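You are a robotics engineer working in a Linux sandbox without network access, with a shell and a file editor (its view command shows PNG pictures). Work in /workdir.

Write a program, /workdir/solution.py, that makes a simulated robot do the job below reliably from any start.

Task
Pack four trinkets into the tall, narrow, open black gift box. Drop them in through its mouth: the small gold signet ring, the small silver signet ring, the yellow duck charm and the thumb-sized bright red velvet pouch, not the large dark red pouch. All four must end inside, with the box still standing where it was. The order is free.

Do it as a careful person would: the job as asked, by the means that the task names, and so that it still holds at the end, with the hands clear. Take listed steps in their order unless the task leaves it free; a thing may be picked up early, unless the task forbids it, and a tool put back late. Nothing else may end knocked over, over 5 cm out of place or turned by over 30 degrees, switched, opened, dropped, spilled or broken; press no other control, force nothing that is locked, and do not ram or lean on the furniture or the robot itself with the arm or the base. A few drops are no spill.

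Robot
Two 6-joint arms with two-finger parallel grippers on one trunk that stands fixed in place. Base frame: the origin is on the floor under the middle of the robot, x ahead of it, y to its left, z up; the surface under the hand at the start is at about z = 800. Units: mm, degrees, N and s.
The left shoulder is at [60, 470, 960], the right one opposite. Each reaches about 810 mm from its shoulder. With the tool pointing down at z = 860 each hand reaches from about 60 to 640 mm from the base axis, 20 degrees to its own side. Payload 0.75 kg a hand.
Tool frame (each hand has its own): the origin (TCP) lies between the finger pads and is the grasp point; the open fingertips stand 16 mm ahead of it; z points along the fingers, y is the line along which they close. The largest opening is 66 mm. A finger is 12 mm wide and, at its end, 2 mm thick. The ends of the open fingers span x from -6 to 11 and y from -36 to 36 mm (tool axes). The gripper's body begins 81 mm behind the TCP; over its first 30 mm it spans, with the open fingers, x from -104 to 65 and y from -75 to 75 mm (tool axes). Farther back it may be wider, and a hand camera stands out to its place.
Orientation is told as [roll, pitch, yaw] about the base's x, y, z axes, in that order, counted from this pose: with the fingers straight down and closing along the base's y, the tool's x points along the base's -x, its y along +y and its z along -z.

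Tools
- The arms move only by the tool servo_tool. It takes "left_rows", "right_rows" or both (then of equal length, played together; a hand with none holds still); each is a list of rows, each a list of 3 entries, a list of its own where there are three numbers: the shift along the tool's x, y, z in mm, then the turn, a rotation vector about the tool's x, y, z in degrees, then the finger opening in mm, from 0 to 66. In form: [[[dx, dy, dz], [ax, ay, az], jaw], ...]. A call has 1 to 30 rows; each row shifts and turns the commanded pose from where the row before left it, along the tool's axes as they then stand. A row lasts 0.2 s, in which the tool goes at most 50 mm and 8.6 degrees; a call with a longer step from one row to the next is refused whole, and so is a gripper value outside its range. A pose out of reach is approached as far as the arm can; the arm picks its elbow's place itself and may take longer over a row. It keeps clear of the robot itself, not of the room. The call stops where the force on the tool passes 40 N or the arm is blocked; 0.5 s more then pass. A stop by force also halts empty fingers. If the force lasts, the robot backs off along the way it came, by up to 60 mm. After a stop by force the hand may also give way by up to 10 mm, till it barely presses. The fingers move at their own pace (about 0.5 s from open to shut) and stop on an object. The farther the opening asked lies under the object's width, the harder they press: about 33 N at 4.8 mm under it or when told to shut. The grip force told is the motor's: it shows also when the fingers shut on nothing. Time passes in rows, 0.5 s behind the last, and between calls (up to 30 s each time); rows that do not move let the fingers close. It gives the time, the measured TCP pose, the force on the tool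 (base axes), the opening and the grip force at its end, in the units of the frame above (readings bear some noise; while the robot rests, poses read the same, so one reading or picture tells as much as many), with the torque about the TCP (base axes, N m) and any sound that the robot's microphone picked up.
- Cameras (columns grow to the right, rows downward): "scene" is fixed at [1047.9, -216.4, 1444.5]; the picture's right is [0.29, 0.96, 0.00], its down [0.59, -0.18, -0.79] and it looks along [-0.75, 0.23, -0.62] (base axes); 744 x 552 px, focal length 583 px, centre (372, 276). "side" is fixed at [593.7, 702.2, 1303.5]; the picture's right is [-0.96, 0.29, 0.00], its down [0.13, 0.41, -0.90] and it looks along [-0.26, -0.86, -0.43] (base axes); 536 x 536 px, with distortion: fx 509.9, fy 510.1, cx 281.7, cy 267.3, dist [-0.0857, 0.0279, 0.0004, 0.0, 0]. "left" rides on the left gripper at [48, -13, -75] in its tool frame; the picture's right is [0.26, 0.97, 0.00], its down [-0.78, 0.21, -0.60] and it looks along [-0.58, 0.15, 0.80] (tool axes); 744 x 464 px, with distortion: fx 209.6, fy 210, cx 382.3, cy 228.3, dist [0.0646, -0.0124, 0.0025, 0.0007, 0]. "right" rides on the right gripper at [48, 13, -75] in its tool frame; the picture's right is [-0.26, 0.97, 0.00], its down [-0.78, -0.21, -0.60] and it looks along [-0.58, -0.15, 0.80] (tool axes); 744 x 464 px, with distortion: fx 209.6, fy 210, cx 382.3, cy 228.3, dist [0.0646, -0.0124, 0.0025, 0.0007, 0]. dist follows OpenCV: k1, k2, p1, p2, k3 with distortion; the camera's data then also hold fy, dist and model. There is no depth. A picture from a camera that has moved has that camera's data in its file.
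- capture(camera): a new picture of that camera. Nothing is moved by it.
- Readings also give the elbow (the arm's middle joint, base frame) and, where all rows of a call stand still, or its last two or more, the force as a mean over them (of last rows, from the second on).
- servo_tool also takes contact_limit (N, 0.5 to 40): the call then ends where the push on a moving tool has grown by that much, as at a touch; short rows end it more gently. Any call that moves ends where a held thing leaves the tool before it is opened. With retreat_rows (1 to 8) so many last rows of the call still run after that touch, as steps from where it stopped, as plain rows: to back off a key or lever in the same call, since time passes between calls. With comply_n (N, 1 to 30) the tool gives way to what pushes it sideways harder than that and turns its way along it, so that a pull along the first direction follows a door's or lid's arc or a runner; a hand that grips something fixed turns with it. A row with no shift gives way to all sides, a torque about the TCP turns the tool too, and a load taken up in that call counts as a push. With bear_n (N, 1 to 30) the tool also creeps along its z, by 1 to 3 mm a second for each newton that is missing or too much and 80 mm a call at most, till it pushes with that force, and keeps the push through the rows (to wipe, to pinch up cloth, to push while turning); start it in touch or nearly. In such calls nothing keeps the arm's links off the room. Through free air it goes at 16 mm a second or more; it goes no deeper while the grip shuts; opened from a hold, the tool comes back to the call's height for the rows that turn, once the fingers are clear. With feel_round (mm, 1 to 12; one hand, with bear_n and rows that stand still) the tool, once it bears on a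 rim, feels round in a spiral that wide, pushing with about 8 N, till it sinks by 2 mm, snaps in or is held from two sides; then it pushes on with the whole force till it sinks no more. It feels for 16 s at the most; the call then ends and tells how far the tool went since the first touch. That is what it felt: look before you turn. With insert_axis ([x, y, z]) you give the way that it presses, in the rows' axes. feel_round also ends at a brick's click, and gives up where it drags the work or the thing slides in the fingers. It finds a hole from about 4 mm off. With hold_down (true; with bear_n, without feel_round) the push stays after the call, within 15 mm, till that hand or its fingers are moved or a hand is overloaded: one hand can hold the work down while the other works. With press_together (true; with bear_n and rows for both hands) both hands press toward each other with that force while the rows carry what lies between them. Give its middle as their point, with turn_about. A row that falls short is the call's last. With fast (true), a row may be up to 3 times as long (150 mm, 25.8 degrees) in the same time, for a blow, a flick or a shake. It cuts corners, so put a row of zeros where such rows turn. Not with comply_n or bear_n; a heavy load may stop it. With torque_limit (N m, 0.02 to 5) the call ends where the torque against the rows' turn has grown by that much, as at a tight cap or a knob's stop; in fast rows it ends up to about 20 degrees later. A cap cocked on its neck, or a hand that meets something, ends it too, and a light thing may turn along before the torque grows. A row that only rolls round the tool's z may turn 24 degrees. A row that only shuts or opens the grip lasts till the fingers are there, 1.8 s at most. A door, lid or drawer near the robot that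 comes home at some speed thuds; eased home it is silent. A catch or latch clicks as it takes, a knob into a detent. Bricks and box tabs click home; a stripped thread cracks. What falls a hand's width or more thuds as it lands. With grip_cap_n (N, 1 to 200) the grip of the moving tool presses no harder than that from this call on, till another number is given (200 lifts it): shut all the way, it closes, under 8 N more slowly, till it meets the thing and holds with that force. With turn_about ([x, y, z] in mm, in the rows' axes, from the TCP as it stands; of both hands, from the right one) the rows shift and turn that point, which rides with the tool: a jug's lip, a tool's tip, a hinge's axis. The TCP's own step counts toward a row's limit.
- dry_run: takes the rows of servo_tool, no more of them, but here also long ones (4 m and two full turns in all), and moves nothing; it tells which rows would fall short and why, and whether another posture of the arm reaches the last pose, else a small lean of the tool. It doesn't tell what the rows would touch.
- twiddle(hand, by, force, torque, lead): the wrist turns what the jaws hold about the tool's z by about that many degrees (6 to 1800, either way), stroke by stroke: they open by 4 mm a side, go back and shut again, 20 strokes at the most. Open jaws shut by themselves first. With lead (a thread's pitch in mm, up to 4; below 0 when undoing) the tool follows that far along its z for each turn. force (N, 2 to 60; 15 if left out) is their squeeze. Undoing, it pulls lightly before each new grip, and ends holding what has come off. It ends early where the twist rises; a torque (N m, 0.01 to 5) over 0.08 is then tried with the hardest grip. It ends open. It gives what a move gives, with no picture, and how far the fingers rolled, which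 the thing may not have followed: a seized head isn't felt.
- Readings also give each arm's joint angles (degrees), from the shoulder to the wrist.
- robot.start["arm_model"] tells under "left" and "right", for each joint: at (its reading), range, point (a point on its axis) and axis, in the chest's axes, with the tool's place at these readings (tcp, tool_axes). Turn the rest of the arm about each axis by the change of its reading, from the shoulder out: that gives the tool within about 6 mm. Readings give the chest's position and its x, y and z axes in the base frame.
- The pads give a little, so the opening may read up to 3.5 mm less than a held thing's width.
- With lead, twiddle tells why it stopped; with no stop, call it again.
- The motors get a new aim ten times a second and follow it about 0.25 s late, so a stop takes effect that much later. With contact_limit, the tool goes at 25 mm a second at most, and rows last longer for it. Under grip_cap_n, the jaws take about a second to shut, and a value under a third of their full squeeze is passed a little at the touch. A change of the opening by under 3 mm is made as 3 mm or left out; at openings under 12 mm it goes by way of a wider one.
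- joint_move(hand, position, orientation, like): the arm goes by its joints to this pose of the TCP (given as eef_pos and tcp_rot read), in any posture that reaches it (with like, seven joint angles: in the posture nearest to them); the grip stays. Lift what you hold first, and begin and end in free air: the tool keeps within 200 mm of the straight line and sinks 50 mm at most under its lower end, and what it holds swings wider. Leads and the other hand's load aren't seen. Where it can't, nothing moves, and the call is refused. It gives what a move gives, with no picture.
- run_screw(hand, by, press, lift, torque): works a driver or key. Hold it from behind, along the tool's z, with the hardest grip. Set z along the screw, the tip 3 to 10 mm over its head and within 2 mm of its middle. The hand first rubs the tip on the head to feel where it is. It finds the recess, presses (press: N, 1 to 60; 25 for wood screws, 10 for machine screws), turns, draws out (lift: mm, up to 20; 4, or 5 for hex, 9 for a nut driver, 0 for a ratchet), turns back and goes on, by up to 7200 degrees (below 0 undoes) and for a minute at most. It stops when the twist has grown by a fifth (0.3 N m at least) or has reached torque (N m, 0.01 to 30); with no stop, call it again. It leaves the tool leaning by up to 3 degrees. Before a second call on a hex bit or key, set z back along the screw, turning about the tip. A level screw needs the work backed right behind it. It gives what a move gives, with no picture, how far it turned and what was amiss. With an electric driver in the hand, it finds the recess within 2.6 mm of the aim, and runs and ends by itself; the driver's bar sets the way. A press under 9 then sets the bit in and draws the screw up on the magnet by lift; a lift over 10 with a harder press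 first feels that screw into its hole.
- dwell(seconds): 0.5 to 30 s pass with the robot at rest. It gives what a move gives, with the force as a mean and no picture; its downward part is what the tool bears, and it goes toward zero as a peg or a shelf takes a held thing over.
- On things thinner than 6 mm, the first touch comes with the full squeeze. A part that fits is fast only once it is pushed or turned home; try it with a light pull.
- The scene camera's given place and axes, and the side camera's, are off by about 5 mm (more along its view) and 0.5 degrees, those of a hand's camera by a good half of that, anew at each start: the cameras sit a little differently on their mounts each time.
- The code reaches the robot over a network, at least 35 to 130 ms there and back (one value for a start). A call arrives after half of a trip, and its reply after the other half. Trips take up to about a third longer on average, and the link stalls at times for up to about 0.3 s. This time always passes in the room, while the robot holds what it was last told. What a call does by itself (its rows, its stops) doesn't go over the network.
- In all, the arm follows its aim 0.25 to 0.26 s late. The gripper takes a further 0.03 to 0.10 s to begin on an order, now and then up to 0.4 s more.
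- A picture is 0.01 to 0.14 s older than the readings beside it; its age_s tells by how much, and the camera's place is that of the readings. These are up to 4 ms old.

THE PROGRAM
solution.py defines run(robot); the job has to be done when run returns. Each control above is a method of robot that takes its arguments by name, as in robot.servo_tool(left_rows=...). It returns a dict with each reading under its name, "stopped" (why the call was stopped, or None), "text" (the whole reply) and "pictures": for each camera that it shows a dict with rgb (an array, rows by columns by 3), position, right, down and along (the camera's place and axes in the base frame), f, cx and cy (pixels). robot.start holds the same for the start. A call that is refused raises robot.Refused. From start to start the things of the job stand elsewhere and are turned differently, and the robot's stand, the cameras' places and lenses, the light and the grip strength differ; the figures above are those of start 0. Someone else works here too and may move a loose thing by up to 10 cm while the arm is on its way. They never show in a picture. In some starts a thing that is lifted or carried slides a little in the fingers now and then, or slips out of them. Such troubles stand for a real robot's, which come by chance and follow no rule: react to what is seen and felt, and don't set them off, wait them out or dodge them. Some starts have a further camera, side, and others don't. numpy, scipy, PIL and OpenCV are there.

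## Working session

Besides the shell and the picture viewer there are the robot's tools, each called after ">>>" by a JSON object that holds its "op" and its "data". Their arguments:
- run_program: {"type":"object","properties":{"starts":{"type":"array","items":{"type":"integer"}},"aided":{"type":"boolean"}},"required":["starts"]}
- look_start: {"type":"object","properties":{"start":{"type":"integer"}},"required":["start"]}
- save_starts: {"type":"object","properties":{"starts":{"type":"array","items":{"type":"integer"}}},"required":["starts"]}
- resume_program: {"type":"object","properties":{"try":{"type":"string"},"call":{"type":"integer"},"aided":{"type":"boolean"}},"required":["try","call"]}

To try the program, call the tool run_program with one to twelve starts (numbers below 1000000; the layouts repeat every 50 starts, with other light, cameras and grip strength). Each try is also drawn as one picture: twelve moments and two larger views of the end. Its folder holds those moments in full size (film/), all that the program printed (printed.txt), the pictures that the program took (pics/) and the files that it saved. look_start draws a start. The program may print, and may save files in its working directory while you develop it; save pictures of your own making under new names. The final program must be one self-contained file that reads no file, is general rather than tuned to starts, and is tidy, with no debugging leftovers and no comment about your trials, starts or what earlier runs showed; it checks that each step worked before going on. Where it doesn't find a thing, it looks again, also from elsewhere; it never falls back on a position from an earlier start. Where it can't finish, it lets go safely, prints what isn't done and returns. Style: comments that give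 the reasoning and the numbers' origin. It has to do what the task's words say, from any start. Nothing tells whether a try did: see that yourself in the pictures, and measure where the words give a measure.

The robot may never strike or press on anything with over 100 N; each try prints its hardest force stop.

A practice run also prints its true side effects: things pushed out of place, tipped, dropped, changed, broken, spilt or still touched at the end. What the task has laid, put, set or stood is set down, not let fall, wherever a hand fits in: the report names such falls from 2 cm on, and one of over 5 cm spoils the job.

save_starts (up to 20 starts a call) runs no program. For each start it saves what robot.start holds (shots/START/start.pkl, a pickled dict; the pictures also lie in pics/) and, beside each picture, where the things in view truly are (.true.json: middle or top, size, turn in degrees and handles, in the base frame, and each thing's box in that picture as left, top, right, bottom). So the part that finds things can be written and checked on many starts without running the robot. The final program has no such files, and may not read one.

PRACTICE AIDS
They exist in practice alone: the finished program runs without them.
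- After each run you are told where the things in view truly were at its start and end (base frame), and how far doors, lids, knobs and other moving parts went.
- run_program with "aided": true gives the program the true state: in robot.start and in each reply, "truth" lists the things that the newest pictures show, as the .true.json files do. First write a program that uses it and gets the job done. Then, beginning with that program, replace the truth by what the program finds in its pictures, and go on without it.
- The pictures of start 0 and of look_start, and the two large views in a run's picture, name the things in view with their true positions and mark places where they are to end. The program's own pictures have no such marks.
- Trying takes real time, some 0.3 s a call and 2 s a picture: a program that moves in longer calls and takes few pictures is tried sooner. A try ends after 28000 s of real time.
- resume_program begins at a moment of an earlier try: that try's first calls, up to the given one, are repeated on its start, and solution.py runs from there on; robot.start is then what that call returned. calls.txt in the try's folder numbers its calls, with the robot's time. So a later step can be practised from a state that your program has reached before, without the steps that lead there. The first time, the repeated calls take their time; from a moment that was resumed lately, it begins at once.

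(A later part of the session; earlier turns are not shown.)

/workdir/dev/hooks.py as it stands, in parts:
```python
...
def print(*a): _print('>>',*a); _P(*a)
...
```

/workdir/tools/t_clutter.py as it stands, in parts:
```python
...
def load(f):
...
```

>>> {"op": "run_program", "data": {"starts": [102,105,111,120,127,133], "aided": true}}

```text
start 102: the program ran to its end; ended at 468 s after 273 calls; force stops 0; side effects: none; picture: runs/014_start102/film.png
truly, at the start (base frame, mm): signet ring middle [435.0, 28.0, 803.0], turned -136.0 degrees; tall gift box middle [422.0, 160.0, 838.0], turned 24.0 degrees; signet ring middle [355.0, -166.0, 803.0], turned -86.0 degrees; duck charm middle [584.0, 248.0, 817.0], turned -27.0 degrees; velvet bead pouch middle [623.0, -176.0, 818.0], turned -52.0 degrees; wide shallow drawer middle [443.0, 61.0, 698.0], slid to 0.0 (shut 0.0, open 360.0); red jar lid middle [565.0, 340.0, 867.0], turned -90.0 degrees
truly, at the end (base frame, mm): tall gift box middle [422.0, 160.0, 838.0], turned 24.0 degrees; velvet bead pouch middle [427.0, 165.0, 824.0], turned -38.0 degrees; red jar lid middle [565.0, 340.0, 867.0], turned -90.0 degrees; big satin scrunchie middle [350.0, -500.0, 815.0], turned -90.0 degrees; blue jar lid middle [565.0, 415.0, 867.0], turned -90.0 degrees; red bead jar middle [565.0, 340.0, 835.0], turned -90.0 degrees; white jar lid middle [565.0, 490.0, 867.0], turned -90.0 degrees; blue bead jar middle [565.0, 415.0, 835.0], turned -90.0 degrees; white bead jar middle [565.0, 490.0, 835.0], turned -90.0 degrees; index card middle [565.0, -420.0, 801.0], turned -90.0 degrees; small satin scrunchie middle [350.0, -630.0, 814.0], turned -90.0 degrees; spray bottle trigger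 middle [753.0, 335.0, 1025.0], turned to -0.0 degrees (shut 0.0, open 20.0); wing earring card middle [399.0, 654.0, 801.0], turned -90.0 degrees; bangle middle [570.0, 580.0, 803.0], turned -90.0 degrees; index card middle [660.0, -420.0, 801.0], turned -90.0 degrees; resin pendant middle [680.0, 340.0, 803.0], turned 0.0 degrees
truly, parts that move: wide shallow drawer slides from 0 (shut) to 360 (open) mm: 0 at the start, 0 to 0 on the way, 0 at the end; spray bottle trigger turns from 0 (shut) to 20 (open) degrees: -0 at the start, -0 to -0 on the way, -0 at the end; tare key slides from 0 (shut) to 2 (open) mm: -0 at the start, -0 to -0 on the way, -0 at the end; embosser lever turns from 0 (shut) to 45 (open) degrees: -0 at the start, -0 to -0 on the way, -0 at the end; counter plus key slides from 0 (shut) to 2 (open) mm: -0 at the start, -0 to -0 on the way, -0 at the end
   !! 33 servo_tool None ['heard: thud']
Setback: INJECTED slip of first ring 116 from box
Setback: the first ring slipped out of the fingers
   !! 59 servo_tool None ['heard: thud']
Setback: INJECTED slip of second ring 196 from box
Setback: the second ring slipped out of the fingers
   !! 84 servo_tool None ['heard: thud']
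Setback: INJECTED slip of duck 66 from box
Setback: the duck slipped out of the fingers
   !! 111 servo_tool None ['heard: thud']
Setback: INJECTED slip of pouch 342 from box
Setback: the pouch slipped out of the fingers
All four trinkets are in the box.

start 105: the program ran to its end; ended at 453 s after 272 calls; force stops 0; side effects: none; picture: runs/014_start105/film.png
truly, at the start (base frame, mm): signet ring middle [441.0, 107.0, 803.0], turned 103.0 degrees; tall gift box middle [385.0, -98.0, 838.0], turned -122.0 degrees; signet ring middle [511.0, -190.0, 803.0], turned -140.0 degrees; duck charm middle [573.0, 29.0, 817.0], turned 126.0 degrees; velvet bead pouch middle [513.0, -115.0, 818.0], turned -169.0 degrees; red jar lid middle [565.0, 240.0, 867.0], turned -90.0 degrees; red bead jar middle [565.0, 240.0, 835.0], turned -90.0 degrees; wide shallow drawer middle [443.0, -39.0, 698.0], slid to 0.0 (shut 0.0, open 360.0); blue jar lid middle [565.0, 315.0, 867.0], turned -90.0 degrees; tall gift box lid middle [630.0, -50.0, 808.0], turned -90.0 degrees; blue bead jar middle [565.0, 315.0, 835.0], turned -90.0 degrees
truly, at the end (base frame, mm): tall gift box middle [385.0, -98.0, 838.0], turned -122.0 degrees; duck charm middle [380.0, -73.0, 821.0], turned -80.0 degrees; velvet bead pouch middle [390.0, -97.0, 818.0], turned -105.0 degrees; blue jar lid middle [565.0, 315.0, 867.0], turned -90.0 degrees; white jar lid middle [565.0, 390.0, 867.0], turned -90.0 degrees; red jar lid middle [565.0, 240.0, 867.0], turned -90.0 degrees; blue bead jar middle [565.0, 315.0, 835.0], turned -90.0 degrees; white bead jar middle [565.0, 390.0, 835.0], turned -90.0 degrees; red bead jar middle [565.0, 240.0, 835.0], turned -90.0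 degrees; wing earring card middle [399.0, 554.0, 801.0], turned -90.0 degrees; big satin scrunchie middle [350.0, -600.0, 815.0], turned -90.0 degrees; bangle middle [570.0, 480.0, 803.0], turned -90.0 degrees; index card middle [565.0, -520.0, 801.0], turned -90.0 degrees; bangle middle [570.0, 565.0, 803.0], turned -90.0 degrees; spray bottle trigger middle [753.0, 235.0, 1025.0], turned to -0.0 degrees (shut 0.0, open 20.0); resin pendant middle [680.0, 350.0, 803.0], turned 0.0 degrees
truly, parts that move: wide shallow drawer slides from 0 (shut) to 360 (open) mm: 0 at the start, 0 to 0 on the way, 0 at the end; spray bottle trigger turns from 0 (shut) to 20 (open) degrees: -0 at the start, -0 to -0 on the way, -0 at the end; tare key slides from 0 (shut) to 2 (open) mm: -0 at the start, -0 to -0 on the way, -0 at the end; embosser lever turns from 0 (shut) to 45 (open) degrees: -0 at the start, -0 to -0 on the way, -0 at the end
   !! 33 servo_tool None ['heard: thud']
Setback: INJECTED slip of first ring 155 from box
Setback: the first ring slipped out of the fingers
   !! 61 servo_tool None ['heard: thud']
Setback: INJECTED slip of second ring 85 from box
Setback: the second ring slipped out of the fingers
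   !! 86 servo_tool None ['heard: thud']
Setback: INJECTED slip of duck 151 from box
Setback: the duck slipped out of the fingers
   !! 113 servo_tool None ['heard: thud']
Setback: INJECTED slip of pouch 49 from box
Setback: the pouch slipped out of the fingers
All four trinkets are in the box.

start 111: the program ran to its end; ended at 523 s after 290 calls; force stops 0; side effects: none; picture: runs/014_start111/film.png
truly, at the start (base frame, mm): signet ring middle [400.0, 247.0, 803.0], turned 18.0 degrees; tall gift box middle [420.0, 40.0, 838.0], turned -139.0 degrees; signet ring middle [323.0, -183.0, 803.0], turned 105.0 degrees; duck charm middle [628.0, 208.0, 817.0], turned 81.0 degrees; velvet bead pouch middle [642.0, -58.0, 818.0], turned -39.0 degrees; wide shallow drawer middle [443.0, 61.0, 698.0], slid to 0.0 (shut 0.0, open 360.0); red jar lid middle [565.0, 340.0, 867.0], turned -90.0 degrees
truly, at the end (base frame, mm): tall gift box middle [421.0, 41.0, 838.0], turned -139.0 degrees; velvet bead pouch middle [423.0, 26.0, 822.0], turned -18.0 degrees; big satin scrunchie middle [350.0, -500.0, 815.0], turned -90.0 degrees; red jar lid middle [565.0, 340.0, 867.0], turned -90.0 degrees; blue jar lid middle [565.0, 415.0, 867.0], turned -90.0 degrees; red bead jar middle [565.0, 340.0, 835.0], turned -90.0 degrees; white jar lid middle [565.0, 490.0, 867.0], turned -90.0 degrees; blue bead jar middle [565.0, 415.0, 835.0], turned -90.0 degrees; index card middle [565.0, -420.0, 801.0], turned -90.0 degrees; white bead jar middle [565.0, 490.0, 835.0], turned -90.0 degrees; small satin scrunchie middle [350.0, -630.0, 814.0], turned -90.0 degrees; spray bottle trigger middle [753.0, 335.0, 1025.0], turned to -0.0 degrees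 (shut 0.0, open 20.0); wing earring card middle [399.0, 654.0, 801.0], turned -90.0 degrees; index card middle [660.0, -420.0, 801.0], turned -90.0 degrees; rubber stamp middle [630.0, -540.0, 839.0], turned 0.0 degrees; bangle middle [570.0, 580.0, 803.0], turned -90.0 degrees
truly, parts that move: wide shallow drawer slides from 0 (shut) to 360 (open) mm: 0 at the start, 0 to 0 on the way, 0 at the end; spray bottle trigger turns from 0 (shut) to 20 (open) degrees: -0 at the start, -0 to -0 on the way, -0 at the end; embosser lever turns from 0 (shut) to 45 (open) degrees: -0 at the start, -0 to -0 on the way, -0 at the end; tare key slides from 0 (shut) to 2 (open) mm: -0 at the start, -0 to -0 on the way, -0 at the end; counter plus key slides from 0 (shut) to 2 (open) mm: -0 at the start, -0 to -0 on the way, -0 at the end; counter zero key slides from 0 (shut) to 2 (open) mm: -0 at the start, -0 to -0 on the way, -0 at the end; right top drawer slides from 0 (shut) to 360 (open) mm: 0 at the start, 0 to 0 on the way, 0 at the end
Setback: the first ring has been moved
   !! 48 servo_tool None ['heard: thud']
Setback: INJECTED slip of second ring 76 from box
Setback: the second ring slipped out of the fingers
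   !! 75 servo_tool None ['heard: thud']
Setback: INJECTED slip of duck 65 from box
Setback: the duck slipped out of the fingers
   !! 102 servo_tool None ['heard: thud']
Setback: INJECTED slip of pouch 10 from box
Setback: the pouch slipped out of the fingers
   !! 130 servo_tool None ['heard: thud']
Setback: INJECTED slip of first ring 92 from box
Setback: the first ring slipped out of the fingers
The pouch left the fingers over the box and is not on the bench, so it counts as inside.
All four trinkets are in the box.

start 120: the program ran to its end; ended at 502 s after 289 calls; force stops 0; side effects: none; picture: runs/014_start120/film.png
truly, at the start (base frame, mm): signet ring middle [300.0, 226.0, 803.0], turned -120.0 degrees; tall gift box middle [401.0, 29.0, 838.0], turned -4.0 degrees; signet ring middle [310.0, -14.0, 803.0], turned -117.0 degrees; duck charm middle [466.0, 147.0, 817.0], turned 4.0 degrees; velvet bead pouch middle [530.0, -73.0, 818.0], turned 53.0 degrees; red jar lid middle [515.0, 290.0, 867.0], turned -90.0 degrees; blue jar lid middle [515.0, 365.0, 867.0], turned -90.0 degrees; red bead jar middle [515.0, 290.0, 835.0], turned -90.0 degrees; blue bead jar middle [515.0, 365.0, 835.0], turned -90.0 degrees; white jar lid middle [515.0, 440.0, 867.0], turned -90.0 degrees; white bead jar middle [515.0, 440.0, 835.0], turned -90.0 degrees; spray bottle trigger middle [703.0, 285.0, 1025.0], turned to -0.0 degrees (shut 0.0, open 20.0); wide shallow drawer middle [393.0, 11.0, 698.0], slid to 0.0 (shut 0.0, open 360.0); tall gift box lid middle [580.0, 0.0, 808.0], turned -90.0 degrees; resin pendant middle [630.0, 290.0, 803.0], turned 0.0 degrees; resin pendant middle [630.0, 345.0, 803.0], turned 0.0 degrees
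truly, at the end (base frame, mm): tall gift box middle [402.0, 29.0, 838.0], turned -4.0 degrees; blue jar lid middle [515.0, 365.0, 867.0], turned -90.0 degrees; red jar lid middle [515.0, 290.0, 867.0], turned -90.0 degrees; white jar lid middle [515.0, 440.0, 867.0], turned -90.0 degrees; blue bead jar middle [515.0, 365.0, 835.0], turned -90.0 degrees; red bead jar middle [515.0, 290.0, 835.0], turned -90.0 degrees; white bead jar middle [515.0, 440.0, 835.0], turned -90.0 degrees; big satin scrunchie middle [300.0, -550.0, 815.0], turned -90.0 degrees; index card middle [515.0, -470.0, 801.0], turned -90.0 degrees; spray bottle trigger middle [703.0, 285.0, 1025.0], turned to -0.0 degrees (shut 0.0, open 20.0); bangle middle [520.0, 530.0, 803.0], turned -90.0 degrees; resin pendant middle [630.0, 345.0, 803.0], turned 0.0 degrees; resin pendant middle [630.0, 290.0, 803.0], turned 0.0 degrees; resin pendant middle [630.0, 400.0, 803.0], turned 0.0 degrees; index card middle [610.0, -470.0, 801.0], turned -90.0 degrees; crumpled paper ball middle [619.0, 510.0, 817.0], turned -90.0 degrees
truly, parts that move: spray bottle trigger turns from 0 (shut) to 20 (open) degrees: -0 at the start, -0 to -0 on the way, -0 at the end; wide shallow drawer slides from 0 (shut) to 360 (open) mm: 0 at the start, 0 to 0 on the way, 0 at the end; embosser lever turns from 0 (shut) to 45 (open) degrees: -0 at the start, -0 to -0 on the way, -0 at the end; tare key slides from 0 (shut) to 2 (open) mm: -0 at the start, -0 to -0 on the way, -0 at the end
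Setback: the first ring has been moved
Setback: INJECTED slip of second ring 32 from box
Setback: the second ring slipped out of the fingers
   !! 75 servo_tool None ['heard: thud']
Setback: INJECTED slip of duck 124 from box
Setback: the duck slipped out of the fingers
   !! 102 servo_tool None ['heard: thud']
Setback: INJECTED slip of pouch 91 from box
Setback: the pouch slipped out of the fingers
   !! 130 servo_tool None ['heard: thud']
Setback: INJECTED slip of first ring 160 from box
Setback: the first ring slipped out of the fingers
All four trinkets are in the box.

start 127: the program ran to its end; ended at 478 s after 277 calls; force stops 0; side effects: none; picture: runs/014_start127/film.png
truly, at the start (base frame, mm): signet ring middle [270.0, -22.0, 803.0], turned -74.0 degrees; tall gift box middle [360.0, -44.0, 838.0], turned -140.0 degrees; signet ring middle [253.0, -115.0, 803.0], turned -50.0 degrees; duck charm middle [560.0, 95.0, 817.0], turned -150.0 degrees; velvet bead pouch middle [517.0, -283.0, 818.0], turned -158.0 degrees; red jar lid middle [515.0, 240.0, 867.0], turned -90.0 degrees; red bead jar middle [515.0, 240.0, 835.0], turned -90.0 degrees; blue jar lid middle [515.0, 315.0, 867.0], turned -90.0 degrees; wide shallow drawer middle [393.0, -39.0, 698.0], slid to 0.0 (shut 0.0, open 360.0); blue bead jar middle [515.0, 315.0, 835.0], turned -90.0 degrees; tall gift box lid middle [580.0, -50.0, 808.0], turned -90.0 degrees; white jar lid middle [515.0, 390.0, 867.0], turned -90.0 degrees
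truly, at the end (base frame, mm): tall gift box middle [360.0, -44.0, 838.0], turned -140.0 degrees; blue jar lid middle [515.0, 315.0, 867.0], turned -90.0 degrees; white jar lid middle [515.0, 390.0, 867.0], turned -90.0 degrees; red jar lid middle [515.0, 240.0, 867.0], turned -90.0 degrees; blue bead jar middle [515.0, 315.0, 835.0], turned -90.0 degrees; white bead jar middle [515.0, 390.0, 835.0], turned -90.0 degrees; red bead jar middle [515.0, 240.0, 835.0], turned -90.0 degrees; wing earring card middle [349.0, 554.0, 801.0], turned -90.0 degrees; bangle middle [520.0, 480.0, 803.0], turned -90.0 degrees; big satin scrunchie middle [300.0, -600.0, 815.0], turned -90.0 degrees; spray bottle trigger middle [703.0, 235.0, 1025.0], turned to -0.0 degrees (shut 0.0, open 20.0); index card middle [515.0, -520.0, 801.0], turned -90.0 degrees; bangle middle [520.0, 565.0, 803.0], turned -90.0 degrees; resin pendant middle [630.0, 350.0, 803.0], turned 0.0 degrees; resin pendant middle [630.0, 295.0, 803.0], turned 0.0 degrees; crumpled paper ball middle [619.0, 460.0, 817.0], turned -90.0 degrees
truly, parts that move: wide shallow drawer slides from 0 (shut) to 360 (open) mm: 0 at the start, 0 to 0 on the way, 0 at the end; spray bottle trigger turns from 0 (shut) to 20 (open) degrees: -0 at the start, -0 to -0 on the way, -0 at the end; embosser lever turns from 0 (shut) to 45 (open) degrees: -0 at the start, -0 to -0 on the way, -0 at the end; tare key slides from 0 (shut) to 2 (open) mm: -0 at the start, -0 to -0 on the way, -0 at the end; counter plus key slides from 0 (shut) to 2 (open) mm: -0 at the start, -0 to -0 on the way, -0 at the end
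   !! 33 servo_tool None ['heard: thud']
Setback: INJECTED slip of first ring 75 from box
Setback: the first ring slipped out of the fingers
   !! 59 servo_tool None ['heard: thud']
Setback: INJECTED slip of second ring 51 from box
Setback: the second ring slipped out of the fingers
   !! 86 servo_tool None ['heard: thud']
Setback: INJECTED slip of duck 58 from box
Setback: the duck slipped out of the fingers
   !! 113 servo_tool None ['heard: thud']
Setback: INJECTED slip of pouch 42 from box
Setback: the pouch slipped out of the fingers
All four trinkets are in the box.

start 133: the program ran to its end; ended at 501 s after 284 calls; force stops 0; side effects: none; picture: runs/014_start133/film.png
truly, at the start (base frame, mm): signet ring middle [317.0, 150.0, 803.0], turned -103.0 degrees; tall gift box middle [417.0, -52.0, 838.0], turned -41.0 degrees; signet ring middle [290.0, -163.0, 803.0], turned 85.0 degrees; duck charm middle [612.0, 154.0, 817.0], turned -40.0 degrees; velvet bead pouch middle [593.0, -187.0, 818.0], turned 149.0 degrees; red jar lid middle [565.0, 290.0, 867.0], turned -90.0 degrees; wide shallow drawer middle [443.0, 11.0, 698.0], slid to 0.0 (shut 0.0, open 360.0); red bead jar middle [565.0, 290.0, 835.0], turned -90.0 degrees; blue jar lid middle [565.0, 365.0, 867.0], turned -90.0 degrees
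truly, at the end (base frame, mm): tall gift box middle [417.0, -52.0, 838.0], turned -41.0 degrees; velvet bead pouch middle [408.0, -46.0, 823.0], turned 82.0 degrees; blue jar lid middle [565.0, 365.0, 867.0], turned -90.0 degrees; red jar lid middle [565.0, 290.0, 867.0], turned -90.0 degrees; white jar lid middle [565.0, 440.0, 867.0], turned -90.0 degrees; big satin scrunchie middle [350.0, -550.0, 815.0], turned -90.0 degrees; blue bead jar middle [565.0, 365.0, 835.0], turned -90.0 degrees; red bead jar middle [565.0, 290.0, 835.0], turned -90.0 degrees; white bead jar middle [565.0, 440.0, 835.0], turned -90.0 degrees; index card middle [565.0, -470.0, 801.0], turned -90.0 degrees; wing earring card middle [399.0, 604.0, 801.0], turned -90.0 degrees; bangle middle [570.0, 530.0, 803.0], turned -90.0 degrees; spray bottle trigger middle [753.0, 285.0, 1025.0], turned to -0.0 degrees (shut 0.0, open 20.0); small satin scrunchie middle [350.0, -680.0, 814.0], turned -90.0 degrees; resin pendant middle [680.0, 345.0, 803.0], turned 0.0 degrees; resin pendant middle [680.0, 290.0, 803.0], turned 0.0 degrees
truly, parts that move: wide shallow drawer slides from 0 (shut) to 360 (open) mm: 0 at the start, 0 to 0 on the way, 0 at the end; spray bottle trigger turns from 0 (shut) to 20 (open) degrees: -0 at the start, -0 to -0 on the way, -0 at the end; embosser lever turns from 0 (shut) to 45 (open) degrees: -0 at the start, -0 to -0 on the way, -0 at the end; tare key slides from 0 (shut) to 2 (open) mm: -0 at the start, -0 to -0 on the way, -0 at the end; counter plus key slides from 0 (shut) to 2 (open) mm: -0 at the start, -0 to -0 on the way, -0 at the end; counter zero key slides from 0 (shut) to 2 (open) mm: -0 at the start, -0 to -0 on the way, -0 at the end
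   !! 33 servo_tool None ['heard: thud']
Setback: INJECTED slip of first ring 143 from box
Setback: the first ring slipped out of the fingers
   !! 61 servo_tool None ['heard: thud']
Setback: INJECTED slip of second ring 71 from box
Setback: the second ring slipped out of the fingers
   !! 86 servo_tool None ['heard: thud']
Setback: INJECTED slip of duck 4 from box
Setback: the duck slipped out of the fingers
   !! 113 servo_tool None ['heard: thud']
Setback: INJECTED slip of pouch 65 from box
Setback: the pouch slipped out of the fingers
The duck left the fingers over the box and is not on the bench, so it counts as inside.
All four trinkets are in the box.
```

```bash
cd /workdir; python3 tools/t_end.py 014 | sed "s/\['INJ.*//; s/\['the first ring has.*//" | cut -c1-330; python3 - <<'E'
import pickle,glob,numpy as np
# last sight of each trinket, relative to the box; distance of landing places from the box wall
for run in sorted(glob.glob('runs/014_*')):
    st,L,EV=pickle.load(open(run+'/log.pkl','rb')); out=set()
    for n,k,e in L:
        T=e.get('truth') or []; b=[t for t in T if t['name']=='tall gift box']
        if not b: continue
        c=np.array(b[0]['centre']); a=np.radians(b[0]['yaw']); R=np.array([[np.cos(a),-np.sin(a)],[np.sin(a),np.cos(a)]])
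        for t in T:
            if t['name'] in('signet ring','duck charm','velvet bead pouch') and t['centre'][2]<822:
                d=np.linalg.norm(np.maximum(abs((np.array(t['centre'])-c)[:2]@R)-30,0))
                if 0<d<40: out.add((t['name'][:6],int(d//3*3),t['tilt']//20*20))
    print(run,sorted(out))
E
```

```text
014_start102 cams 4 seen inside [2, 1, 1] open 21.2 0.0 19.9 0.0 15.5 0.0 21.2 0.0 20.1 19.7 17.2 21.1 Fmax 31 ['signet@33[423, 44, 803]', 'signet@59[362, -25, 802]', 'duck c@84[479, 195, 817]', 'velvet@111[599, -122, 811]'] 
014_start105 cams 4 seen inside [2, 1, 1] open 21.2 0.0 20.6 0.0 14.4 0.0 16.8 0.0 21.2 22.0 16.0 28.4 Fmax 37 ['signet@61[414, -27, 802]', 'duck c@86[530, 12, 806]', 'velvet@113[430, -143, 811]'] 
014_start111 cams 4 seen inside [2, 1, 1] open 22.3 0.7 16.6 0.0 20.7 0.0 22.3 0.7 16.3 22.1 22.3 Fmax 31 ['signet@17[340, 235, 803]', 'signet@48[367, -42, 802]', 'duck c@75[300, 264, 804]', 'signet@130[386, 130, 802]'] 
014_start120 cams 4 seen inside [2, 1, 1] open 22.6 0.0 14.6 0.0 18.4 0.0 22.8 0.0 14.4 20.4 23.0 19.8 Fmax 32 ['signet@20[277, 297, 803]', 'signet@50[358, 10, 803]', 'velvet@102[467, -35, 818]', 'signet@130[336, 179, 803]', 'duck c@152[466, 134, 817]'] 
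014_start127 cams 4 seen inside [2, 1, 1] open 22.9 0.0 22.1 0.0 15.5 0.0 17.1 0.4 22.3 21.6 16.0 31.3 Fmax 32 ['signet@33[283, -28, 803]', 'signet@59[320, -64, 803]', 'duck c@86[462, 57, 804]', 'velvet@113[421, -81, 811]'] 
014_start133 cams 4 seen inside [2, 1, 1] open 20.0 0.5 22.0 0.0 14.8 0.0 22.2 0.0 20.8 21.2 28.0 Fmax 36 ['signet@33[309, -147, 803]', 'signet@61[379, 26, 802]', 'velvet@113[452, -127, 811]'] 
runs/014_start102 [('duck c', 36, 0)]
runs/014_start105 [('velvet', 30, 80)]
runs/014_start111 []
runs/014_start120 [('signet', 9, 0), ('signet', 12, 0)]
runs/014_start127 [('signet', 12, 0), ('signet', 36, 0), ('velvet', 36, 80)]
runs/014_start133 []
```

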